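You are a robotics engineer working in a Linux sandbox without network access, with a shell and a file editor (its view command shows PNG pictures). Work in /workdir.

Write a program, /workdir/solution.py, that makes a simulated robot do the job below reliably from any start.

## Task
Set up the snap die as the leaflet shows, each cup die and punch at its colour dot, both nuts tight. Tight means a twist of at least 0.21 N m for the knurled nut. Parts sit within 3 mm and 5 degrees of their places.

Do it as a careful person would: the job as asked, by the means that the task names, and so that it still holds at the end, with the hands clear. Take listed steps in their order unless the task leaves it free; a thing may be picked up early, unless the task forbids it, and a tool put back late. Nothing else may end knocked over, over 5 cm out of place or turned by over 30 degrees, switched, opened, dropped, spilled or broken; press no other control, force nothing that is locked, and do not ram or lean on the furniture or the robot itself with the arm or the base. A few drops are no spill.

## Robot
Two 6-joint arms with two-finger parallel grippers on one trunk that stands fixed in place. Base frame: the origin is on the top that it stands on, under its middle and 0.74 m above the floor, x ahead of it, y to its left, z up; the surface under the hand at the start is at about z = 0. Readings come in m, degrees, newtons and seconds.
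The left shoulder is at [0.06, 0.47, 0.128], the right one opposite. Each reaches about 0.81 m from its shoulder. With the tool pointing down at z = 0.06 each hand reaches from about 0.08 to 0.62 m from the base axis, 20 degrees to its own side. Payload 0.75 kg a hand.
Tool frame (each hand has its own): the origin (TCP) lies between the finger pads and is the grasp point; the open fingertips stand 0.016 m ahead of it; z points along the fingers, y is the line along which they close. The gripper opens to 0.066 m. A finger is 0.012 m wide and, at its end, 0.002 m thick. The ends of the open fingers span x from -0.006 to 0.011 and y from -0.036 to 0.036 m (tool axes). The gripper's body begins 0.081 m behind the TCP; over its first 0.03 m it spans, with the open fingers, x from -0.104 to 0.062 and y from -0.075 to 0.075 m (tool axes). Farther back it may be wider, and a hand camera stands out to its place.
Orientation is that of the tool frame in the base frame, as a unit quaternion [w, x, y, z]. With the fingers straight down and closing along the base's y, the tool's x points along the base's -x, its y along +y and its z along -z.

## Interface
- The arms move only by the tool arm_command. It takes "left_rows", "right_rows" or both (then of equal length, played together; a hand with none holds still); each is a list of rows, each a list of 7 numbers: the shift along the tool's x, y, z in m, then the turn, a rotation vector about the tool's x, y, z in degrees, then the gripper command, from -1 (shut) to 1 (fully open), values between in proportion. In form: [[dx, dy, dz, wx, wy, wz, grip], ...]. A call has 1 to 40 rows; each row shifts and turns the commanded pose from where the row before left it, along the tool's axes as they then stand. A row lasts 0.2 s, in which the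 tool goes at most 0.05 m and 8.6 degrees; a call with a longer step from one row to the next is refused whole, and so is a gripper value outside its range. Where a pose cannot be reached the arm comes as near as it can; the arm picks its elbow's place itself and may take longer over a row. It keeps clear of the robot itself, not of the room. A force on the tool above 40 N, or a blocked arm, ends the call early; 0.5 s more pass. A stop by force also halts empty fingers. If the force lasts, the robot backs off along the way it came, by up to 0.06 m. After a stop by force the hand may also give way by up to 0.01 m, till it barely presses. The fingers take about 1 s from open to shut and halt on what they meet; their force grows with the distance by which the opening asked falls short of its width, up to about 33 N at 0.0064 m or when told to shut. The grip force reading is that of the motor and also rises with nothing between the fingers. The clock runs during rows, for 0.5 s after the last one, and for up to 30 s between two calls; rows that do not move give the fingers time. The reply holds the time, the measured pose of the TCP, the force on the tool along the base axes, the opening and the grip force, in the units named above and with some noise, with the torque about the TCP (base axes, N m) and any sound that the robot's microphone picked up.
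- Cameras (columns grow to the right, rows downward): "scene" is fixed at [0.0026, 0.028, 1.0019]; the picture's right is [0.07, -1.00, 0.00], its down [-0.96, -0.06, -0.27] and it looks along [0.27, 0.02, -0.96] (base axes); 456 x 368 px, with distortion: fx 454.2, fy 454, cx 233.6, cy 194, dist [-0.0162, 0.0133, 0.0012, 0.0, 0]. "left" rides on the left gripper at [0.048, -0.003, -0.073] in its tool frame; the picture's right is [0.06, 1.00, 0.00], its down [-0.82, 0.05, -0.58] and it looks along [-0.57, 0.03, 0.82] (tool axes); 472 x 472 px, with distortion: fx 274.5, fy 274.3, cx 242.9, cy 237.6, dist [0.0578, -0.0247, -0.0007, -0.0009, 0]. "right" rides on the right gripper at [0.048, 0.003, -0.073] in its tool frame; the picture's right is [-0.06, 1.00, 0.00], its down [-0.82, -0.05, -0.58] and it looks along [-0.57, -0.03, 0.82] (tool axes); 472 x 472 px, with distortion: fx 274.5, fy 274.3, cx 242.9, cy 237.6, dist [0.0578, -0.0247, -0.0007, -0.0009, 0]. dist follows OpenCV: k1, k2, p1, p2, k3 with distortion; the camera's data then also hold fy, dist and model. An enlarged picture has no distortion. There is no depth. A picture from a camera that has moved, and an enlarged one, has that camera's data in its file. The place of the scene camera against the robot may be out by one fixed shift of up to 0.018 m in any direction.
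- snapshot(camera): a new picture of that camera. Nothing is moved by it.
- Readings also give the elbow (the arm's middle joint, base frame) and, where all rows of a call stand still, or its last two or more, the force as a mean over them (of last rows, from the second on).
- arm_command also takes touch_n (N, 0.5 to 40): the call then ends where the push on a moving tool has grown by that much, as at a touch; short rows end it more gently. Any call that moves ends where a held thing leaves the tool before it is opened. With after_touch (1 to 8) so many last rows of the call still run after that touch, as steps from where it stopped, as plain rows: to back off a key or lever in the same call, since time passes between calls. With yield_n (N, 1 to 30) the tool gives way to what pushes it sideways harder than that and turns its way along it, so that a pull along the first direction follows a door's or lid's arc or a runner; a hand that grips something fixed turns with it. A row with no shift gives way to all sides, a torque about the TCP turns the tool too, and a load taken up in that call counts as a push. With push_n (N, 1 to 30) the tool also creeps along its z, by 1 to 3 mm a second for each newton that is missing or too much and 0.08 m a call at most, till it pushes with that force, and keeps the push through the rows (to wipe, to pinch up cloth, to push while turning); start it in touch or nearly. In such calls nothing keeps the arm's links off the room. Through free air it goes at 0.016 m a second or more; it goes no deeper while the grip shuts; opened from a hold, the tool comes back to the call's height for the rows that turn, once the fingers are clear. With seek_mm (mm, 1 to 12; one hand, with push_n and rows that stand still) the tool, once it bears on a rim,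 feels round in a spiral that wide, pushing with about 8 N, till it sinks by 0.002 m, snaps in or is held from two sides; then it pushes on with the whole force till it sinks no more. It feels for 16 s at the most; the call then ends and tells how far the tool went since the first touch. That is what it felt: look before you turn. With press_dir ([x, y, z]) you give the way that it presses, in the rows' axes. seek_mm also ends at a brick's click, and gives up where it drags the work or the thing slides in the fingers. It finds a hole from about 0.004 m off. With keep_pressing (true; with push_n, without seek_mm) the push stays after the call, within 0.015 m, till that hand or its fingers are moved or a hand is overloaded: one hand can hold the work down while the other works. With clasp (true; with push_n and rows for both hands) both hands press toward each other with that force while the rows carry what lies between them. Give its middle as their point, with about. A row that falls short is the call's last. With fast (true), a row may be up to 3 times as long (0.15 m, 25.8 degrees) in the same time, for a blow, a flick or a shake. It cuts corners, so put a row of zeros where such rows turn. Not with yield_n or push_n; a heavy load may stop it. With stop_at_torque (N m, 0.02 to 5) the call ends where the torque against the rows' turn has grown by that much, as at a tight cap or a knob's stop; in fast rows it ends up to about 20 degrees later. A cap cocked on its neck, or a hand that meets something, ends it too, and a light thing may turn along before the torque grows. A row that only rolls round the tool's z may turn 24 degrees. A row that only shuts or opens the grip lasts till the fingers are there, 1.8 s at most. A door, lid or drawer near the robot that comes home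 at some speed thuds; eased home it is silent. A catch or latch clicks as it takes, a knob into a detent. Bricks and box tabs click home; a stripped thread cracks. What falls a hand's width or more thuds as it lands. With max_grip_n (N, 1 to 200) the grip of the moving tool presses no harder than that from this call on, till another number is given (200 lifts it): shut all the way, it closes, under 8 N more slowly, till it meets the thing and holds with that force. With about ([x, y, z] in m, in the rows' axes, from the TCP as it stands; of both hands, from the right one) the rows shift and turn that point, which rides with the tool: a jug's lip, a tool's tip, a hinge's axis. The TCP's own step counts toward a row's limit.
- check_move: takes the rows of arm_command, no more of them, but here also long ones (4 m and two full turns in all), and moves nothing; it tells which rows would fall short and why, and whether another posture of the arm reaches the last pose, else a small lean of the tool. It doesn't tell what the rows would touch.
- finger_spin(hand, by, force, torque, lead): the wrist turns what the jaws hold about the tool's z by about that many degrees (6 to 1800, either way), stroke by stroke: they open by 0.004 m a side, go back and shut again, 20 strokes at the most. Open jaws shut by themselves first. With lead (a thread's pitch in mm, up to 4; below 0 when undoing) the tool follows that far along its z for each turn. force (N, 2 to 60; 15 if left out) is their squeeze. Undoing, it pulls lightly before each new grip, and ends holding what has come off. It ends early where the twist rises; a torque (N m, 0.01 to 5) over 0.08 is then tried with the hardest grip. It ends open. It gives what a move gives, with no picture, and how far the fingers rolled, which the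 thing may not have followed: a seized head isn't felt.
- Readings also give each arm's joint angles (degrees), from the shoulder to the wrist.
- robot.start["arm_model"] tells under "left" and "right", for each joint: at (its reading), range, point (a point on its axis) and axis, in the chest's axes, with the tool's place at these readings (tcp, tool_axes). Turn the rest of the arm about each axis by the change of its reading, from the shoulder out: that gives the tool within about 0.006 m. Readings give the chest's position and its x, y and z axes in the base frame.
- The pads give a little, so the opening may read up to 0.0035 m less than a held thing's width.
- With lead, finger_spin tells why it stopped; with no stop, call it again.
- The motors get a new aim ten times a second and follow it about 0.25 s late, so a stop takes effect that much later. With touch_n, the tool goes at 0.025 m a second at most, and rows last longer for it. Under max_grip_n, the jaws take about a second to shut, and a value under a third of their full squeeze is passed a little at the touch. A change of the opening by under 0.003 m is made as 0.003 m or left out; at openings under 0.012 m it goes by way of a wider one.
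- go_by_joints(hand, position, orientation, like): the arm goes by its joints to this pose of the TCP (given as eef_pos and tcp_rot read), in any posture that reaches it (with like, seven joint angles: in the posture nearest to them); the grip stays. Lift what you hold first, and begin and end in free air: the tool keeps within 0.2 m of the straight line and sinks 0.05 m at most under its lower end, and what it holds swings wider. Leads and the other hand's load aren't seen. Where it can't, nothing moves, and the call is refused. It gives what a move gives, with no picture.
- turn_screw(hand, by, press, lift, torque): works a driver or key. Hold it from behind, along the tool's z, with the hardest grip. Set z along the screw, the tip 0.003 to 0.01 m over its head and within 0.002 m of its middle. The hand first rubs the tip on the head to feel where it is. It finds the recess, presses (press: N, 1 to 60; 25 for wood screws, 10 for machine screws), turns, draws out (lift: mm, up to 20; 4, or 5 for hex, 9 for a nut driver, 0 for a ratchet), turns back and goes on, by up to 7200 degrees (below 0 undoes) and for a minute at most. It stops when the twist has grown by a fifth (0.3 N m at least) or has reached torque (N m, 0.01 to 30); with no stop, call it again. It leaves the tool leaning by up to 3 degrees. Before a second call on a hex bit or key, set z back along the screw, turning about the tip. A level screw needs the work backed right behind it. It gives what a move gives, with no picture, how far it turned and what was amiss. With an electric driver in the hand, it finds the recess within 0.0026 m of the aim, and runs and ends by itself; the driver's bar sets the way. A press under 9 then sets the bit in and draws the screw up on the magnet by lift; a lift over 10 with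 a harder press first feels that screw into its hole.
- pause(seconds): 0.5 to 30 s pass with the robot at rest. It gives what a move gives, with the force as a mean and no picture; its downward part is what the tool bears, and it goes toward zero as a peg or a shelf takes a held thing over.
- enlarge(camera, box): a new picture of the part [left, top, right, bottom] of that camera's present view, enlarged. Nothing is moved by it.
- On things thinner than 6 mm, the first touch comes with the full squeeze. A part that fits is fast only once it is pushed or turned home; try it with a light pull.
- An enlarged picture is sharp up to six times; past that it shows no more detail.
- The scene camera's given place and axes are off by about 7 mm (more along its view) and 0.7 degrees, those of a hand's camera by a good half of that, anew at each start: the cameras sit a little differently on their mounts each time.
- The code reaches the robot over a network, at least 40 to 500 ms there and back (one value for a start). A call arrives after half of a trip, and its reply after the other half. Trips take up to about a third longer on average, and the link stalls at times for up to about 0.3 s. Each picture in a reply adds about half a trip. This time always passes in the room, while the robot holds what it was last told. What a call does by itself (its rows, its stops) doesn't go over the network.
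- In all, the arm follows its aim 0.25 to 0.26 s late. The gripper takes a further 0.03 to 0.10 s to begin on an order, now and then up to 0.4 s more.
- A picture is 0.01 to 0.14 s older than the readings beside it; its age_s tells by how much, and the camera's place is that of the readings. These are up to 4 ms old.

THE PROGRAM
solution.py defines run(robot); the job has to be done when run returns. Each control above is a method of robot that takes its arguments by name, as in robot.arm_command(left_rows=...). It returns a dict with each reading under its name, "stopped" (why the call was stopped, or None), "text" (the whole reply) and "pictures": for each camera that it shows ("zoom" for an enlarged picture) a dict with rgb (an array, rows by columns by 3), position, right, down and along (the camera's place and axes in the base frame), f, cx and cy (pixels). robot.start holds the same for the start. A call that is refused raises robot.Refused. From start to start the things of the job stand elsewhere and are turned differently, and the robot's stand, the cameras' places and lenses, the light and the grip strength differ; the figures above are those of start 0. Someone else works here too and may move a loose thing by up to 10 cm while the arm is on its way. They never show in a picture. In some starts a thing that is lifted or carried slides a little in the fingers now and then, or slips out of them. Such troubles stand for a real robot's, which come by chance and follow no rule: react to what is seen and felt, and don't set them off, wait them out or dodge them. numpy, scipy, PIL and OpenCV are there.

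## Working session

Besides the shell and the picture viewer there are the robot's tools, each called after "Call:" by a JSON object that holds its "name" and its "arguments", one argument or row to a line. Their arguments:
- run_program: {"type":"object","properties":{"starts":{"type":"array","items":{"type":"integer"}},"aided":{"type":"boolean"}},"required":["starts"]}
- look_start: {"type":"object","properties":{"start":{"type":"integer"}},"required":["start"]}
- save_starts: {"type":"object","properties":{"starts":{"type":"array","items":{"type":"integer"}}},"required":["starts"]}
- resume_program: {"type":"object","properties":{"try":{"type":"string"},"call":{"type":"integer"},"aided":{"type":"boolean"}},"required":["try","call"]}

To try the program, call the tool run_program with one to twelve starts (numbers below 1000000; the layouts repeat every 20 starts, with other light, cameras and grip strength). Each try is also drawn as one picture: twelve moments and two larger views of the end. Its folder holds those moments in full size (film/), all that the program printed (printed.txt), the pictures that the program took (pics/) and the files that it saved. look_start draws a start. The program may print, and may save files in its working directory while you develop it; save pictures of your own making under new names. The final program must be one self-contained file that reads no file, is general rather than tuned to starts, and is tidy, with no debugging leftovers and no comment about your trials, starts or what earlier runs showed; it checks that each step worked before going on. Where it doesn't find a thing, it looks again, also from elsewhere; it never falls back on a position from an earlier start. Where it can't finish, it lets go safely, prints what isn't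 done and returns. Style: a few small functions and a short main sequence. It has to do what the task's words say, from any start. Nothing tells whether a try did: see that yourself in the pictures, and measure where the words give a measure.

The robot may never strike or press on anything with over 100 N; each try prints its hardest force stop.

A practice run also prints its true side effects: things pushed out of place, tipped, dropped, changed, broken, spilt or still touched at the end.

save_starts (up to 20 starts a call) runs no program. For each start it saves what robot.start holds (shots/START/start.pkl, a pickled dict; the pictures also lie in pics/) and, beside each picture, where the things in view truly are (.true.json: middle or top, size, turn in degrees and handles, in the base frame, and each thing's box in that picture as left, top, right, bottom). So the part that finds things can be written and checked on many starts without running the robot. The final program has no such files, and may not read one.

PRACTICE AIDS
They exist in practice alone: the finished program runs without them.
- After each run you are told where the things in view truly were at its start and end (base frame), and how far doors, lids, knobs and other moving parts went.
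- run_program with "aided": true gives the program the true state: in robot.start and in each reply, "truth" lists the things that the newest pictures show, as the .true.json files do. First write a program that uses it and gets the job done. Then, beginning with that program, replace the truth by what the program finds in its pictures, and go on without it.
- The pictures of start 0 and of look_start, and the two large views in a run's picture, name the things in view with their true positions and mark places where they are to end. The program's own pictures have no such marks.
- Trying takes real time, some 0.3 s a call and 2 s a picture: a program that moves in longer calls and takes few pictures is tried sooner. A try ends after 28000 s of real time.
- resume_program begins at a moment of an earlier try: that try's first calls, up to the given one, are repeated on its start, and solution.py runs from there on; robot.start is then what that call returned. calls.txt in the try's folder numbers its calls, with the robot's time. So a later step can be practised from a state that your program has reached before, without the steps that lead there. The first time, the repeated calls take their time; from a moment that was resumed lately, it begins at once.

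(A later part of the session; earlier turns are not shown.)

Call:
{"name": "run_program", "arguments": {
  "starts": [0,2,3,4,6,8,9,11,14,15,18,21],
  "aided": true
}}

```text
start 0: the program ran to its end; ended at 52 s after 33 calls; force stops 0; side effects: none; picture: runs/009_start0/film.png
truly, at the start (base frame, m): cup die middle [0.196, 0.284, 0.022], turned 152.0 degrees; snap punch middle [0.438, -0.299, 0.034], turned -167.0 degrees; cup die middle [0.192, 0.234, 0.022], turned -62.0 degrees; snap punch middle [0.464, -0.149, 0.034], turned 179.0 degrees; cup die middle [0.219, 0.358, 0.022], turned 162.0 degrees; snap punch middle [0.33, -0.186, 0.034], turned 68.0 degrees; die spring middle [0.273, 0.184, 0.032], turned 10.0 degrees; die spring middle [0.359, 0.191, 0.032], turned -164.0 degrees; edge guide middle [0.165, -0.066, 0.013], turned -61.0 degrees; punch plate middle [0.417, 0.151, 0.023], turned 82.0 degrees; knurled nut middle [0.285, -0.125, 0.016], turned -90.0 degrees; knurled nut middle [0.251, -0.219, 0.016], turned -54.0 degrees; die bolster middle [0.315, 0.055, 0.057], turned -90.0 degrees; snap die kit board middle [0.345, 0.055, 0.025], turned -90.0 degrees; snap die leaflet middle [0.612, 0.055, 0.133], turned -90.0 degrees
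truly, at the end (base frame, m): cup die middle [0.196, 0.284, 0.022], turned 152.0 degrees; snap punch middle [0.438, -0.299, 0.034], turned -167.0 degrees; cup die middle [0.192, 0.234, 0.022], turned -62.0 degrees; snap punch middle [0.464, -0.149, 0.034], turned 179.0 degrees; cup die middle [0.219, 0.358, 0.022], turned 162.0 degrees; snap punch middle [0.33, -0.186, 0.034], turned 68.0 degrees; die spring middle [0.273, 0.184, 0.032], turned 10.0 degrees; die spring middle [0.359, 0.191, 0.032], turned -164.0 degrees; edge guide middle [0.165, -0.066, 0.013], turned -61.0 degrees; punch plate middle [0.417, 0.151, 0.023], turned 82.0 degrees; knurled nut middle [0.285, -0.125, 0.016], turned -90.0 degrees; knurled nut middle [0.251, -0.219, 0.016], turned -54.0 degrees; orange t-shirt middle [0.351, -0.468, 0.038], its own corners (two of the hem, then the upper outer ends) [[0.359, -0.548, 0.006], [0.347, -0.477, 0.005], [0.449, -0.419, 0.005], [0.275, -0.523, 0.005]], the middle of its top edge [0.375, -0.381, 0.012], 20% lying open; pressing basket middle [0.36, -0.472, 0.05], turned 0.0 degrees; snap die kit board middle [0.345, 0.055, 0.025], turned -90.0 degrees; die bolster middle [0.315, 0.055, 0.057], turned -90.0 degrees

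start 2: the program ran to its end; ended at 57 s after 33 calls; force stops 0; side effects: none; picture: runs/009_start2/film.png
truly, at the start (base frame, m): cup die middle [0.198, 0.194, 0.022], turned -7.0 degrees; snap punch middle [0.303, -0.357, 0.034], turned -45.0 degrees; cup die middle [0.244, 0.155, 0.022], turned -93.0 degrees; snap punch middle [0.415, -0.182, 0.034], turned 154.0 degrees; cup die middle [0.169, 0.245, 0.013], turned 119.0 degrees; snap punch middle [0.362, -0.246, 0.035], turned -23.0 degrees; die spring middle [0.354, 0.374, 0.032], turned -58.0 degrees; die spring middle [0.332, 0.205, 0.032], turned 102.0 degrees; edge guide middle [0.125, 0.05, 0.007], turned 110.0 degrees; punch plate middle [0.474, 0.088, 0.022], turned -97.0 degrees; knurled nut middle [0.226, -0.142, 0.016], turned 43.0 degrees; knurled nut middle [0.188, -0.222, 0.016], turned -98.0 degrees; die bolster middle [0.315, 0.005, 0.057], turned -90.0 degrees; snap die kit board middle [0.345, 0.005, 0.025], turned -90.0 degrees; snap die leaflet middle [0.62, 0.075, 0.133], turned -90.0 degrees
truly, at the end (base frame, m): cup die middle [0.198, 0.194, 0.022], turned -7.0 degrees; snap punch middle [0.303, -0.357, 0.034], turned -45.0 degrees; cup die middle [0.244, 0.155, 0.022], turned -93.0 degrees; snap punch middle [0.415, -0.182, 0.034], turned 154.0 degrees; cup die middle [0.169, 0.245, 0.013], turned 119.0 degrees; snap punch middle [0.362, -0.246, 0.035], turned -23.0 degrees; die spring middle [0.354, 0.374, 0.032], turned -58.0 degrees; die spring middle [0.332, 0.205, 0.032], turned 102.0 degrees; edge guide middle [0.125, 0.05, 0.007], turned 110.0 degrees; punch plate middle [0.474, 0.088, 0.022], turned -97.0 degrees; knurled nut middle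 [0.226, -0.142, 0.016], turned 43.0 degrees; knurled nut middle [0.188, -0.222, 0.016], turned -98.0 degrees; orange t-shirt middle [0.351, -0.518, 0.038], its own corners (two of the hem, then the upper outer ends) [[0.359, -0.598, 0.006], [0.347, -0.527, 0.005], [0.449, -0.469, 0.005], [0.275, -0.573, 0.005]], the middle of its top edge [0.375, -0.431, 0.012], 20% lying open; pressing basket middle [0.36, -0.522, 0.05], turned 0.0 degrees; snap die kit board middle [0.345, 0.005, 0.025], turned -90.0 degrees; die bolster middle [0.315, 0.005, 0.057], turned -90.0 degrees

start 3: the program ran to its end; ended at 53 s after 33 calls; force stops 0; side effects: none; picture: runs/009_start3/film.png
truly, at the start (base frame, m): cup die middle [0.206, 0.211, 0.022], turned 34.0 degrees; snap punch middle [0.389, -0.411, 0.034], turned -62.0 degrees; cup die middle [0.258, 0.099, 0.022], turned -124.0 degrees; snap punch middle [0.381, -0.207, 0.034], turned -113.0 degrees; cup die middle [0.227, 0.263, 0.022], turned -138.0 degrees; snap punch middle [0.422, -0.283, 0.034], turned 95.0 degrees; die spring middle [0.452, 0.327, 0.032], turned -19.0 degrees; die spring middle [0.315, 0.24, 0.032], turned 9.0 degrees; edge guide middle [0.197, 0.015, 0.016], turned 176.0 degrees; punch plate middle [0.456, 0.045, 0.023], turned 78.0 degrees; die bolster middle [0.315, -0.045, 0.057], turned -90.0 degrees; snap die kit board middle [0.345, -0.045, 0.025], turned -90.0 degrees; snap die leaflet middle [0.617, -0.071, 0.133], turned -91.0 degrees
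truly, at the end (base frame, m): cup die middle [0.206, 0.211, 0.022], turned 34.0 degrees; snap punch middle [0.389, -0.411, 0.034], turned -62.0 degrees; cup die middle [0.258, 0.099, 0.022], turned -124.0 degrees; snap punch middle [0.381, -0.207, 0.034], turned -113.0 degrees; cup die middle [0.227, 0.263, 0.022], turned -138.0 degrees; snap punch middle [0.422, -0.283, 0.034], turned 95.0 degrees; die spring middle [0.452, 0.327, 0.032], turned -19.0 degrees; die spring middle [0.315, 0.24, 0.032], turned 9.0 degrees; edge guide middle [0.197, 0.015, 0.016], turned 176.0 degrees; punch plate middle [0.456, 0.045, 0.023], turned 78.0 degrees; knurled nut middle [0.217, -0.22, 0.016], turned 26.0 degrees; knurled nut middle [0.232, -0.335, 0.016], turned 50.0 degrees; orange t-shirt middle [0.351, -0.568, 0.038], its own corners (two of the hem, then the upper outer ends) [[0.359, -0.648, 0.006], [0.347, -0.577, 0.005], [0.449, -0.519, 0.005], [0.275, -0.623, 0.005]], the middle of its top edge [0.375, -0.481, 0.012], 20% lying open; pressing basket middle [0.36, -0.572, 0.05], turned 0.0 degrees; snap die kit board middle [0.345, -0.045, 0.025], turned -90.0 degrees; die bolster middle [0.315, -0.045, 0.057], turned -90.0 degrees

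start 4: the program ran to its end; ended at 60 s after 33 calls; force stops 0; side effects: none; picture: runs/009_start4/film.png
truly, at the start (base frame, m): cup die middle [0.214, 0.171, 0.022], turned 11.0 degrees; snap punch middle [0.358, -0.358, 0.034], turned 135.0 degrees; cup die middle [0.166, 0.118, 0.013], turned 103.0 degrees; snap punch middle [0.46, -0.228, 0.034], turned 104.0 degrees; cup die middle [0.194, 0.234, 0.022], turned 31.0 degrees; snap punch middle [0.446, -0.301, 0.034], turned -42.0 degrees; die spring middle [0.348, 0.333, 0.032], turned -164.0 degrees; die spring middle [0.374, 0.116, 0.032], turned 21.0 degrees; punch plate middle [0.42, -0.013, 0.024], turned 70.0 degrees; knurled nut middle [0.297, -0.274, 0.016], turned -1.0 degrees; knurled nut middle [0.275, -0.336, 0.016], turned -58.0 degrees; die bolster middle [0.315, -0.045, 0.057], turned -90.0 degrees; snap die kit board middle [0.345, -0.045, 0.025], turned -90.0 degrees; snap die leaflet middle [0.614, -0.093, 0.133], turned -90.0 degrees
truly, at the end (base frame, m): cup die middle [0.214, 0.171, 0.022], turned 11.0 degrees; snap punch middle [0.358, -0.358, 0.034], turned 135.0 degrees; cup die middle [0.166, 0.118, 0.013], turned 103.0 degrees; snap punch middle [0.46, -0.228, 0.034], turned 104.0 degrees; cup die middle [0.194, 0.234, 0.022], turned 31.0 degrees; snap punch middle [0.446, -0.301, 0.034], turned -42.0 degrees; die spring middle [0.348, 0.333, 0.032], turned -164.0 degrees; die spring middle [0.374, 0.116, 0.032], turned 21.0 degrees; edge guide middle [0.222, -0.128, 0.016], turned -122.0 degrees; punch plate middle [0.42, -0.013, 0.024], turned 70.0 degrees; knurled nut middle [0.297, -0.274, 0.016], turned -1.0 degrees; knurled nut middle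 [0.275, -0.336, 0.016], turned -58.0 degrees; orange t-shirt middle [0.351, -0.568, 0.038], its own corners (two of the hem, then the upper outer ends) [[0.359, -0.648, 0.006], [0.347, -0.577, 0.005], [0.449, -0.519, 0.005], [0.275, -0.623, 0.005]], the middle of its top edge [0.375, -0.481, 0.012], 20% lying open; pressing basket middle [0.36, -0.572, 0.05], turned 0.0 degrees; snap die kit board middle [0.345, -0.045, 0.025], turned -90.0 degrees; die bolster middle [0.315, -0.045, 0.057], turned -90.0 degrees

start 6: the program ran to its end; ended at 49 s after 33 calls; force stops 0; side effects: none; picture: runs/009_start6/film.png
truly, at the start (base frame, m): cup die middle [0.285, 0.18, 0.024], turned -90.0 degrees; snap punch middle [0.312, -0.338, 0.034], turned 119.0 degrees; cup die middle [0.175, 0.165, 0.013], turned -43.0 degrees; snap punch middle [0.323, -0.221, 0.034], turned -179.0 degrees; cup die middle [0.255, 0.224, 0.022], turned 83.0 degrees; snap punch middle [0.456, -0.307, 0.034], turned -73.0 degrees; die spring middle [0.473, 0.278, 0.032], turned 90.0 degrees; die spring middle [0.379, 0.051, 0.032], turned -95.0 degrees; edge guide middle [0.172, 0.009, 0.013], turned -119.0 degrees; punch plate middle [0.435, -0.045, 0.025], turned -90.0 degrees; knurled nut middle [0.255, -0.246, 0.016], turned 31.0 degrees; knurled nut middle [0.285, -0.295, 0.016], turned -90.0 degrees; die bolster middle [0.315, -0.045, 0.057], turned -90.0 degrees; snap die kit board middle [0.345, -0.045, 0.025], turned -90.0 degrees; snap die leaflet middle [0.62, -0.066, 0.133], turned -89.0 degrees
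truly, at the end (base frame, m): cup die middle [0.285, 0.18, 0.024], turned -90.0 degrees; snap punch middle [0.312, -0.338, 0.034], turned 119.0 degrees; cup die middle [0.175, 0.165, 0.013], turned -43.0 degrees; snap punch middle [0.323, -0.221, 0.034], turned -179.0 degrees; cup die middle [0.255, 0.224, 0.022], turned 83.0 degrees; snap punch middle [0.456, -0.307, 0.034], turned -73.0 degrees; die spring middle [0.473, 0.278, 0.032], turned 90.0 degrees; die spring middle [0.379, 0.051, 0.032], turned -95.0 degrees; edge guide middle [0.172, 0.009, 0.013], turned -119.0 degrees; punch plate middle [0.435, -0.045, 0.025], turned -90.0 degrees; knurled nut middle [0.255, -0.246, 0.016], turned 31.0 degrees; knurled nut middle [0.285, -0.295, 0.016], turned -90.0 degrees; orange t-shirt middle [0.351, -0.568, 0.038], its own corners (two of the hem, then the upper outer ends) [[0.359, -0.648, 0.006], [0.347, -0.577, 0.005], [0.449, -0.519, 0.005], [0.275, -0.623, 0.005]], the middle of its top edge [0.375, -0.481, 0.012], 20% lying open; pressing basket middle [0.36, -0.572, 0.05], turned 0.0 degrees; snap die kit board middle [0.345, -0.045, 0.025], turned -90.0 degrees; die bolster middle [0.315, -0.045, 0.057], turned -90.0 degrees

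start 8: the program ran to its end; ended at 45 s after 33 calls; force stops 0; side effects: none; picture: runs/009_start8/film.png
truly, at the start (base frame, m): cup die middle [0.178, 0.252, 0.013], turned 93.0 degrees; cup die middle [0.146, 0.168, 0.013], turned 52.0 degrees; snap punch middle [0.384, -0.116, 0.034], turned -166.0 degrees; cup die middle [0.282, 0.366, 0.022], turned 156.0 degrees; snap punch middle [0.347, -0.291, 0.034], turned 128.0 degrees; die spring middle [0.342, 0.332, 0.032], turned -77.0 degrees; die spring middle [0.34, 0.276, 0.032], turned 155.0 degrees; edge guide middle [0.169, -0.008, 0.007], turned -88.0 degrees; punch plate middle [0.464, -0.051, 0.024], turned 88.0 degrees; knurled nut middle [0.212, -0.17, 0.016], turned -23.0 degrees; knurled nut middle [0.292, -0.28, 0.016], turned -76.0 degrees; die bolster middle [0.315, 0.005, 0.057], turned -90.0 degrees; snap die kit board middle [0.345, 0.005, 0.025], turned -90.0 degrees; snap die leaflet middle [0.623, 0.034, 0.133], turned -90.0 degrees
truly, at the end (base frame, m): cup die middle [0.178, 0.252, 0.013], turned 93.0 degrees; snap punch middle [0.419, -0.327, 0.034], turned -112.0 degrees; cup die middle [0.146, 0.168, 0.013], turned 52.0 degrees; snap punch middle [0.384, -0.116, 0.034], turned -166.0 degrees; cup die middle [0.282, 0.366, 0.022], turned 156.0 degrees; snap punch middle [0.347, -0.291, 0.034], turned 128.0 degrees; die spring middle [0.342, 0.332, 0.032], turned -77.0 degrees; die spring middle [0.34, 0.276, 0.032], turned 155.0 degrees; edge guide middle [0.169, -0.008, 0.007], turned -88.0 degrees; punch plate middle [0.464, -0.051, 0.024], turned 88.0 degrees; knurled nut middle [0.212, -0.17, 0.016], turned -23.0 degrees; knurled nut middle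 [0.292, -0.28, 0.016], turned -76.0 degrees; orange t-shirt middle [0.351, -0.518, 0.038], its own corners (two of the hem, then the upper outer ends) [[0.359, -0.598, 0.006], [0.347, -0.527, 0.005], [0.449, -0.469, 0.005], [0.275, -0.573, 0.005]], the middle of its top edge [0.375, -0.431, 0.012], 20% lying open; pressing basket middle [0.36, -0.522, 0.05], turned 0.0 degrees; snap die kit board middle [0.345, 0.005, 0.025], turned -90.0 degrees; die bolster middle [0.315, 0.005, 0.057], turned -90.0 degrees

start 9: the program ran to its end; ended at 59 s after 33 calls; force stops 0; side effects: none; picture: runs/009_start9/film.png
truly, at the start (base frame, m): cup die middle [0.23, 0.223, 0.022], turned 101.0 degrees; snap punch middle [0.314, -0.347, 0.034], turned -25.0 degrees; cup die middle [0.262, 0.145, 0.022], turned -99.0 degrees; snap punch middle [0.417, -0.208, 0.034], turned -61.0 degrees; cup die middle [0.237, 0.305, 0.022], turned -30.0 degrees; snap punch middle [0.426, -0.318, 0.034], turned -12.0 degrees; die spring middle [0.401, 0.296, 0.032], turned -69.0 degrees; die spring middle [0.391, 0.128, 0.032], turned -124.0 degrees; edge guide middle [0.132, -0.046, 0.007], turned 110.0 degrees; punch plate middle [0.435, -0.045, 0.025], turned -90.0 degrees; knurled nut middle [0.213, -0.214, 0.016], turned -107.0 degrees; die bolster middle [0.315, -0.045, 0.057], turned -90.0 degrees; snap die kit board middle [0.345, -0.045, 0.025], turned -90.0 degrees; snap die leaflet middle [0.618, -0.025, 0.133], turned -88.0 degrees
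truly, at the end (base frame, m): cup die middle [0.23, 0.223, 0.022], turned 101.0 degrees; snap punch middle [0.314, -0.347, 0.034], turned -25.0 degrees; cup die middle [0.262, 0.145, 0.022], turned -99.0 degrees; snap punch middle [0.417, -0.208, 0.034], turned -61.0 degrees; cup die middle [0.237, 0.305, 0.022], turned -30.0 degrees; snap punch middle [0.426, -0.318, 0.034], turned -12.0 degrees; die spring middle [0.401, 0.296, 0.032], turned -69.0 degrees; die spring middle [0.391, 0.128, 0.032], turned -124.0 degrees; edge guide middle [0.132, -0.046, 0.007], turned 110.0 degrees; punch plate middle [0.435, -0.045, 0.025], turned -90.0 degrees; knurled nut middle [0.213, -0.214, 0.016], turned -107.0 degrees; knurled nut middle [0.26, -0.306, 0.016], turned -100.0 degrees; orange t-shirt middle [0.351, -0.568, 0.038], its own corners (two of the hem, then the upper outer ends) [[0.359, -0.648, 0.006], [0.347, -0.577, 0.005], [0.449, -0.519, 0.005], [0.275, -0.623, 0.005]], the middle of its top edge [0.375, -0.481, 0.012], 20% lying open; pressing basket middle [0.36, -0.572, 0.05], turned 0.0 degrees; snap die kit board middle [0.345, -0.045, 0.025], turned -90.0 degrees; die bolster middle [0.315, -0.045, 0.057], turned -90.0 degrees

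start 11: the program ran to its end; ended at 49 s after 33 calls; force stops 0; side effects: none; picture: runs/009_start11/film.png
truly, at the start (base frame, m): cup die middle [0.168, 0.185, 0.013], turned 131.0 degrees; cup die middle [0.278, 0.098, 0.022], turned -33.0 degrees; snap punch middle [0.328, -0.179, 0.034], turned -25.0 degrees; cup die middle [0.219, 0.254, 0.022], turned 65.0 degrees; snap punch middle [0.364, -0.32, 0.036], turned 139.0 degrees; die spring middle [0.339, 0.305, 0.032], turned 41.0 degrees; die spring middle [0.406, 0.203, 0.032], turned 16.0 degrees; edge guide middle [0.23, -0.243, 0.016], turned -99.0 degrees; punch plate middle [0.456, -0.18, 0.022], turned -84.0 degrees; knurled nut middle [0.175, -0.241, 0.011], turned -47.0 degrees; knurled nut middle [0.293, -0.337, 0.016], turned 59.0 degrees; die bolster middle [0.315, -0.045, 0.057], turned -90.0 degrees; snap die kit board middle [0.345, -0.045, 0.025], turned -90.0 degrees; snap die leaflet middle [0.612, -0.045, 0.133], turned -90.0 degrees
truly, at the end (base frame, m): cup die middle [0.168, 0.185, 0.013], turned 131.0 degrees; snap punch middle [0.383, -0.402, 0.034], turned 23.0 degrees; cup die middle [0.278, 0.098, 0.022], turned -33.0 degrees; snap punch middle [0.328, -0.179, 0.034], turned -25.0 degrees; cup die middle [0.219, 0.254, 0.022], turned 65.0 degrees; snap punch middle [0.364, -0.32, 0.036], turned 139.0 degrees; die spring middle [0.339, 0.305, 0.032], turned 41.0 degrees; die spring middle [0.406, 0.203, 0.032], turned 16.0 degrees; edge guide middle [0.23, -0.243, 0.016], turned -99.0 degrees; punch plate middle [0.456, -0.18, 0.022], turned -84.0 degrees; knurled nut middle [0.175, -0.241, 0.011], turned -47.0 degrees; knurled nut middle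 [0.293, -0.337, 0.016], turned 59.0 degrees; orange t-shirt middle [0.351, -0.568, 0.038], its own corners (two of the hem, then the upper outer ends) [[0.359, -0.648, 0.006], [0.347, -0.577, 0.005], [0.449, -0.519, 0.005], [0.275, -0.623, 0.005]], the middle of its top edge [0.375, -0.481, 0.012], 20% lying open; pressing basket middle [0.36, -0.572, 0.05], turned 0.0 degrees; snap die kit board middle [0.345, -0.045, 0.025], turned -90.0 degrees; die bolster middle [0.315, -0.045, 0.057], turned -90.0 degrees

start 14: the program ran to its end; ended at 48 s after 33 calls; force stops 0; side effects: none; picture: runs/009_start14/film.png
truly, at the start (base frame, m): cup die middle [0.239, 0.22, 0.022], turned -115.0 degrees; snap punch middle [0.343, -0.335, 0.034], turned 20.0 degrees; cup die middle [0.141, 0.104, 0.013], turned 44.0 degrees; snap punch middle [0.436, -0.183, 0.034], turned -71.0 degrees; cup die middle [0.249, 0.301, 0.022], turned 28.0 degrees; snap punch middle [0.44, -0.267, 0.034], turned -150.0 degrees; die spring middle [0.477, 0.25, 0.032], turned -153.0 degrees; die spring middle [0.329, 0.175, 0.032], turned -76.0 degrees; edge guide middle [0.111, -0.095, 0.007], turned -114.0 degrees; punch plate middle [0.435, -0.045, 0.025], turned -90.0 degrees; knurled nut middle [0.284, -0.244, 0.016], turned 139.0 degrees; knurled nut middle [0.285, -0.295, 0.016], turned -90.0 degrees; die bolster middle [0.315, -0.045, 0.057], turned -90.0 degrees; snap die kit board middle [0.345, -0.045, 0.025], turned -90.0 degrees; snap die leaflet middle [0.612, -0.045, 0.133], turned -90.0 degrees
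truly, at the end (base frame, m): cup die middle [0.239, 0.22, 0.022], turned -115.0 degrees; snap punch middle [0.343, -0.335, 0.034], turned 20.0 degrees; cup die middle [0.141, 0.104, 0.013], turned 44.0 degrees; snap punch middle [0.436, -0.183, 0.034], turned -71.0 degrees; cup die middle [0.249, 0.301, 0.022], turned 28.0 degrees; snap punch middle [0.44, -0.267, 0.034], turned -150.0 degrees; die spring middle [0.477, 0.25, 0.032], turned -153.0 degrees; die spring middle [0.329, 0.175, 0.032], turned -76.0 degrees; edge guide middle [0.111, -0.095, 0.007], turned -114.0 degrees; punch plate middle [0.435, -0.045, 0.025], turned -90.0 degrees; knurled nut middle [0.284, -0.244, 0.016], turned 139.0 degrees; knurled nut middle [0.285, -0.295, 0.016], turned -90.0 degrees; orange t-shirt middle [0.351, -0.568, 0.038], its own corners (two of the hem, then the upper outer ends) [[0.359, -0.648, 0.006], [0.347, -0.577, 0.005], [0.449, -0.519, 0.005], [0.275, -0.623, 0.005]], the middle of its top edge [0.375, -0.481, 0.012], 20% lying open; pressing basket middle [0.36, -0.572, 0.05], turned 0.0 degrees; snap die kit board middle [0.345, -0.045, 0.025], turned -90.0 degrees; die bolster middle [0.315, -0.045, 0.057], turned -90.0 degrees

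start 15: the program ran to its end; ended at 49 s after 33 calls; force stops 0; side effects: none; picture: runs/009_start15/film.png
truly, at the start (base frame, m): cup die middle [0.285, 0.18, 0.024], turned -90.0 degrees; snap punch middle [0.352, -0.334, 0.034], turned -19.0 degrees; cup die middle [0.218, 0.151, 0.022], turned 169.0 degrees; snap punch middle [0.41, -0.137, 0.034], turned -86.0 degrees; cup die middle [0.253, 0.323, 0.022], turned -62.0 degrees; snap punch middle [0.439, -0.285, 0.034], turned -72.0 degrees; die spring middle [0.436, 0.268, 0.032], turned -109.0 degrees; die spring middle [0.349, 0.145, 0.032], turned 65.0 degrees; edge guide middle [0.204, -0.113, 0.016], turned 144.0 degrees; punch plate middle [0.474, 0.042, 0.021], turned -88.0 degrees; knurled nut middle [0.263, -0.19, 0.016], turned -25.0 degrees; knurled nut middle [0.236, -0.24, 0.016], turned -167.0 degrees; die bolster middle [0.315, -0.045, 0.057], turned -90.0 degrees; snap die kit board middle [0.345, -0.045, 0.025], turned -90.0 degrees; snap die leaflet middle [0.612, -0.045, 0.133], turned -90.0 degrees
truly, at the end (base frame, m): cup die middle [0.285, 0.18, 0.024], turned -90.0 degrees; snap punch middle [0.352, -0.334, 0.034], turned -19.0 degrees; cup die middle [0.218, 0.151, 0.022], turned 169.0 degrees; snap punch middle [0.41, -0.137, 0.034], turned -86.0 degrees; cup die middle [0.253, 0.323, 0.022], turned -62.0 degrees; snap punch middle [0.439, -0.285, 0.034], turned -72.0 degrees; die spring middle [0.436, 0.268, 0.032], turned -109.0 degrees; die spring middle [0.349, 0.145, 0.032], turned 65.0 degrees; edge guide middle [0.204, -0.113, 0.016], turned 144.0 degrees; punch plate middle [0.474, 0.042, 0.021], turned -88.0 degrees; knurled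 nut middle [0.263, -0.19, 0.016], turned -25.0 degrees; knurled nut middle [0.236, -0.24, 0.016], turned -167.0 degrees; orange t-shirt middle [0.351, -0.568, 0.038], its own corners (two of the hem, then the upper outer ends) [[0.359, -0.648, 0.006], [0.347, -0.577, 0.005], [0.449, -0.519, 0.005], [0.275, -0.623, 0.005]], the middle of its top edge [0.375, -0.481, 0.012], 20% lying open; pressing basket middle [0.36, -0.572, 0.05], turned 0.0 degrees; snap die kit board middle [0.345, -0.045, 0.025], turned -90.0 degrees; die bolster middle [0.315, -0.045, 0.057], turned -90.0 degrees

start 18: the program ran to its end; ended at 50 s after 33 calls; force stops 0; side effects: none; picture: runs/009_start18/film.png
truly, at the start (base frame, m): cup die middle [0.175, 0.18, 0.013], turned 43.0 degrees; snap punch middle [0.313, -0.362, 0.034], turned -99.0 degrees; cup die middle [0.197, 0.11, 0.022], turned 66.0 degrees; snap punch middle [0.333, -0.244, 0.034], turned 68.0 degrees; cup die middle [0.296, 0.303, 0.022], turned -138.0 degrees; snap punch middle [0.339, -0.305, 0.034], turned 176.0 degrees; die spring middle [0.487, 0.227, 0.032], turned -167.0 degrees; die spring middle [0.394, 0.118, 0.032], turned 149.0 degrees; edge guide middle [0.183, -0.044, 0.016], turned 151.0 degrees; punch plate middle [0.442, -0.131, 0.024], turned 100.0 degrees; knurled nut middle [0.158, -0.241, 0.007], turned 147.0 degrees; knurled nut middle [0.242, -0.321, 0.016], turned 3.0 degrees; die bolster middle [0.315, -0.045, 0.057], turned -90.0 degrees; snap die kit board middle [0.345, -0.045, 0.025], turned -90.0 degrees; snap die leaflet middle [0.621, -0.072, 0.133], turned -90.0 degrees
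truly, at the end (base frame, m): cup die middle [0.175, 0.18, 0.013], turned 43.0 degrees; snap punch middle [0.313, -0.362, 0.034], turned -99.0 degrees; cup die middle [0.197, 0.11, 0.022], turned 66.0 degrees; snap punch middle [0.333, -0.244, 0.034], turned 68.0 degrees; cup die middle [0.296, 0.303, 0.022], turned -138.0 degrees; snap punch middle [0.339, -0.305, 0.034], turned 176.0 degrees; die spring middle [0.487, 0.227, 0.032], turned -167.0 degrees; die spring middle [0.394, 0.118, 0.032], turned 149.0 degrees; edge guide middle [0.183, -0.044, 0.016], turned 151.0 degrees; punch plate middle [0.442, -0.131, 0.024], turned 100.0 degrees; knurled nut middle [0.158, -0.241, 0.007], turned 147.0 degrees; knurled nut middle [0.242, -0.321, 0.016], turned 3.0 degrees; orange t-shirt middle [0.351, -0.568, 0.038], its own corners (two of the hem, then the upper outer ends) [[0.359, -0.648, 0.006], [0.347, -0.577, 0.005], [0.449, -0.519, 0.005], [0.275, -0.623, 0.005]], the middle of its top edge [0.375, -0.481, 0.012], 20% lying open; pressing basket middle [0.36, -0.572, 0.05], turned 0.0 degrees; snap die kit board middle [0.345, -0.045, 0.025], turned -90.0 degrees; die bolster middle [0.315, -0.045, 0.057], turned -90.0 degrees

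start 21: the program ran to its end; ended at 51 s after 33 calls; force stops 0; side effects: none; picture: runs/009_start21/film.png
truly, at the start (base frame, m): cup die middle [0.211, 0.154, 0.022], turned -31.0 degrees; snap punch middle [0.356, -0.355, 0.034], turned 39.0 degrees; cup die middle [0.212, 0.114, 0.022], turned -47.0 degrees; snap punch middle [0.364, -0.183, 0.034], turned 161.0 degrees; cup die middle [0.222, 0.3, 0.022], turned 97.0 degrees; snap punch middle [0.421, -0.292, 0.034], turned -113.0 degrees; die spring middle [0.39, 0.054, 0.032], turned -117.0 degrees; edge guide middle [0.164, -0.164, 0.007], turned 97.0 degrees; punch plate middle [0.457, -0.068, 0.025], turned -102.0 degrees; knurled nut middle [0.225, -0.184, 0.016], turned -170.0 degrees; knurled nut middle [0.287, -0.339, 0.016], turned 45.0 degrees; die bolster middle [0.315, -0.045, 0.057], turned -90.0 degrees; snap die kit board middle [0.345, -0.045, 0.025], turned -90.0 degrees; snap die leaflet middle [0.612, -0.045, 0.133], turned -90.0 degrees
truly, at the end (base frame, m): cup die middle [0.211, 0.154, 0.022], turned -31.0 degrees; snap punch middle [0.356, -0.355, 0.034], turned 39.0 degrees; cup die middle [0.212, 0.114, 0.022], turned -47.0 degrees; snap punch middle [0.364, -0.183, 0.034], turned 161.0 degrees; cup die middle [0.222, 0.3, 0.022], turned 97.0 degrees; snap punch middle [0.421, -0.292, 0.034], turned -113.0 degrees; die spring middle [0.432, 0.303, 0.032], turned 38.0 degrees; die spring middle [0.39, 0.054, 0.032], turned -117.0 degrees; edge guide middle [0.164, -0.164, 0.007], turned 97.0 degrees; punch plate middle [0.457, -0.068, 0.025], turned -102.0 degrees; knurled nut middle [0.225, -0.184, 0.016], turned -170.0 degrees; knurled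 nut middle [0.287, -0.339, 0.016], turned 45.0 degrees; orange t-shirt middle [0.351, -0.568, 0.038], its own corners (two of the hem, then the upper outer ends) [[0.359, -0.648, 0.006], [0.347, -0.577, 0.005], [0.449, -0.519, 0.005], [0.275, -0.623, 0.005]], the middle of its top edge [0.375, -0.481, 0.012], 20% lying open; pressing basket middle [0.36, -0.572, 0.05], turned 0.0 degrees; snap die kit board middle [0.345, -0.045, 0.025], turned -90.0 degrees; die bolster middle [0.315, -0.045, 0.057], turned -90.0 degrees
```

```bash
cd /workdir; cat runs/009*/printed.txt; ls runs
```

```text
002_start1
003_start5
004_start5
005_start5
007_start0
007_start2
007_start3
007_start5
008_start5
009_start0
009_start11
009_start14
009_start15
009_start18
009_start2
009_start21
009_start3
009_start4
009_start6
009_start8
009_start9
```

```bash
cd /workdir; ls; cat xlib.py; cat efit.py
```

```text
T5.pkl
cal.pkl
e2.py
e3.py
e4.py
e5.py
efit.py
g1.py
g2.py
g3.py
g3.txt
g4.py
g5.py
g6.py
mont.py
pics
runs
shots
show.py
solution.py
start0
v
xlib.py
import numpy as np, cv2, pickle, time
from scipy.spatial.transform import Rotation as Rot
def R_of(q): return Rot.from_quat([q[1],q[2],q[3],q[0]]).as_matrix()
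def rv(R): return Rot.from_matrix(R).as_rotvec()
def Rv(v): return Rot.from_rotvec(v).as_matrix()
def down(yaw,lean=0):
    "tool down, camera looking along heading yaw; lean>0 points the fingers along that heading"
    return Rv([0,0,np.radians(yaw)])@Rv([0,-np.radians(lean),0])@np.diag([-1.,1,-1])
class X:
    def __init__(s,robot):
        s.robot=robot; s.r=robot.start; s.log=[]; s.grip={'left':1,'right':1}
    def pose(s,h): return np.array(s.r[h+'_eef_pos']),R_of(s.r[h+'_tcp_rot'])
    def cmd(s,h,rows,**k):
        s.r=s.robot.arm_command(**{h+'_rows':[[float(x) for x in r] for r in rows]},**k)
        for l in s.r['text'].split('\n'):
            if not l.startswith(('left_','right_','time_s','chest','left joints','right joints')): print('  >>',l)
        return s.r
    def step(s,h,d,w=(0,0,0),speed=0.03,wspeed=7,still=0,**k):
        p,R=s.pose(h); d=np.array(d,float); w=np.array(w,float)
        n=int(max(1,np.ceil(np.linalg.norm(d)/speed),np.ceil(np.degrees(np.linalg.norm(w))/wspeed)))
        rows=[]
        for i in range(n):
            Ri=Rv(w*i/n)@R
            rows.append([*(Ri.T@d/n),*np.degrees(Ri.T@w/n),s.grip[h]])
        rows+=[[0,0,0,0,0,0,s.grip[h]]]*still
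        return s.cmd(h,rows,**k)
    def go(s,h,P,Rt,n=1,**k):
        for i in range(n):
            p,R=s.pose(h); s.step(h,np.array(P)-p,rv(Rt@R.T),**k)
        p,R=s.pose(h)
        return np.array(P)-p,np.degrees(rv(Rt@R.T))
    def keep(s,tag,r,cam):
        pic=r['pictures'].get('zoom') or r['pictures'][cam]
        s.log.append(dict(tag=tag,cam=cam,pic=pic,read={k:v for k,v in s.r.items() if k not in('pictures','text','arm_model')},truth=r.get('truth')))
        return pic
    def snap(s,cam,tag=''):
        r=s.robot.snapshot(camera=cam); return s.keep(tag,r,cam)
    def zoom(s,cam,box,tag=''):
        return s.keep(tag,s.robot.enlarge(camera=cam,box=[float(b) for b in box]),cam)
    def save(s,n='log.pkl'): pickle.dump(s.log,open(n,'wb'))
def proj(pic,P):
    d=np.array(P)-pic['position']; x,y,z=d@pic['right'],d@pic['down'],d@pic['along']
    return np.array([pic['cx']+pic['f']*x/z,pic['cy']+pic['f']*y/z])
SH={'left':np.array([0.06,0.47,0.128]),'right':np.array([0.06,-0.47,0.128])}
def ik(h,p,R):
    w=np.array(p)-0.2*R[:,2]-SH[h]; hd=np.arctan2(w[1],w[0]); r=np.hypot(w[0],w[1]); D=np.linalg.norm(w); a,b=0.30594,0.3
    if D>a+b-0.002: return None
    el=np.arccos((D*D-a*a-b*b)/(2*a*b)); up=np.arctan2(r,w[2])-np.arctan2(b*np.sin(el),a+b*np.cos(el))
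    F=Rv([0,0,hd])@Rv([0,up+el,0]); M=F.T@R
    q=np.degrees([hd,up-0.1974,el+0.1974,np.arctan2(M[1,2],M[0,2]),np.arccos(M[2,2]),np.arctan2(M[2,1],-M[2,0])])
    return q
def ok(h,p,R):
    q=ik(h,p,R)
    return q is not None and q[4]<122 and q[4]>20 and abs(q[5])<165 and q[1]<67 and q[2]>25 and abs(q[3])<100
import numpy as np, cv2
from scipy.spatial.transform import Rotation as Rot
from scipy.optimize import least_squares
def Rv(v): return Rot.from_rotvec(v).as_matrix()
def rv(R): return Rot.from_matrix(R).as_rotvec()
def T_of(R,p):
    T=np.eye(4); T[:3,:3]=R; T[:3,3]=p; return T
def camT(pic):
    R=np.array([pic['right'],pic['down'],pic['along']],float).T
    u,_,v=np.linalg.svd(R); return T_of(u@v,pic['position'])
def expT(x): return T_of(Rv(x[3:6]),x[:3])
def inv(T): return T_of(T[:3,:3].T,-T[:3,:3].T@T[:3,3])
def app(T,P): return P@T[:3,:3].T+T[:3,3]
def pix(pic,Pc):
    x=Pc[...,0]/Pc[...,2]; y=Pc[...,1]/Pc[...,2]
    if 'dist' in pic:
        k1,k2,p1,p2,k3=pic['dist']; r=x*x+y*y; g=1+k1*r+k2*r*r+k3*r**3
        x,y=x*g+2*p1*x*y+p2*(r+2*x*x),y*g+p1*(r+2*y*y)+2*p2*x*y
    return np.stack([pic['cx']+pic['f']*x,pic['cy']+pic.get('fy',pic['f'])*y],-1)
def circle(c,r,n=24,a0=0,a1=2*np.pi):
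    a=a0+(a1-a0)*(np.arange(n)+.5)/n
    return np.array(c)+r*np.c_[np.cos(a),np.sin(a),0*a],np.c_[-np.sin(a),np.cos(a),0*a]
def seg(a,b,n):
    a,b=np.array(a,float),np.array(b,float); t=((np.arange(n)+.5)/n)[:,None]
    return a+t*(b-a),np.tile((b-a)/np.linalg.norm(b-a),(n,1))
def sil(c,r,z0,z1,eye,n):
    d=eye[:2]-np.array(c[:2]); a=np.arctan2(d[1],d[0]); b=np.arccos(min(1,r/np.linalg.norm(d)))
    o=[seg([c[0]+r*np.cos(a+s*b),c[1]+r*np.sin(a+s*b),z0],[c[0]+r*np.cos(a+s*b),c[1]+r*np.sin(a+s*b),z1],n) for s in(1,-1)]
    return cat(o)
def arc(c,r,eye,n,near=True,f=1):
    d=eye[:2]-np.array(c[:2]); a=np.arctan2(d[1],d[0]); b=np.arccos(min(1,r/np.linalg.norm(d)))
    if not near: a+=np.pi; b=np.pi-b
    return circle(c,r,n,a-b*f,a+b*f)
def cat(o): return np.vstack([x[0] for x in o]),np.vstack([x[1] for x in o])
def search(pic,u,nrm,R):
    im=pic.setdefault('_f',cv2.GaussianBlur(np.log(pic['rgb'].astype(np.float32)+25),(0,0),0.8))
    s=np.arange(-R-1,R+1.01,0.5); tg=nrm[:,::-1]*[1,-1]; pr=0
    for k in(-1,0,1):
        q=(u[:,None]+s[None,:,None]*nrm[:,None]+k*tg[:,None]).astype(np.float32)
        pr=pr+cv2.remap(im,q[...,0],q[...,1],cv2.INTER_LINEAR,borderMode=cv2.BORDER_REPLICATE)/3
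    g=np.linalg.norm(pr[:,2:]-pr[:,:-2],axis=2); s=s[1:-1]
    pk=(g[:,1:-1]>=g[:,2:])&(g[:,1:-1]>=g[:,:-2])
    sc=np.where(pk,g[:,1:-1]*np.exp(-.5*(s[1:-1]/(R*.8))**2),0); i=sc.argmax(1)+1; k=np.arange(len(u))
    a,b,c=g[k,i-1],g[k,i],g[k,i+1]
    off=s[i]+.5*.5*(a-c)/np.minimum(a-2*b+c,-1e-9)
    h,w=im.shape[:2]; ok=(u[:,0]>3)&(u[:,0]<w-4)&(u[:,1]>3)&(u[:,1]<h-4)&(sc.max(1)>0.025)
    return off,ok
def fit(pics,model,x0,Rs=(12,8,5,3,2,2),prior=None):
    "model(x,i) -> points,tangents in the camera frame of picture i"
    x=np.array(x0,float)
    for R in Rs:
        obs=[]
        for i,p in enumerate(pics):
            P,t=model(x,i); u=pix(p,P); d=pix(p,P+1e-5*t)-u; d/=np.linalg.norm(d,axis=1)[:,None]; n=d[:,::-1]*[1,-1]
            off,ok=search(p,u,n,R); obs.append((u+off[:,None]*n,n,ok&(P[:,2]>0.01)))
        def res(x):
            r=[(((pix(p,model(x,i)[0])-o[0])*o[1]).sum(1))[o[2]] for i,(p,o) in enumerate(zip(pics,obs))]
            return np.concatenate(r+([prior(x)] if prior else []))
        s=least_squares(res,x,loss='cauchy',f_scale=max(.4,R/5),x_scale='jac',max_nfev=12); x=s.x
    return x,s
def draw(pic,P,sc=2,col=(0,0,255)):
    im=cv2.resize(pic['rgb'][...,::-1],None,fx=sc,fy=sc,interpolation=cv2.INTER_CUBIC)
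    for u in pix(pic,P):
        if np.all(np.abs(u)<5000): cv2.circle(im,tuple(np.round(((u+.5)*sc-.5)*16).astype(int)),14,col,-1,cv2.LINE_AA,4)
    return im
```

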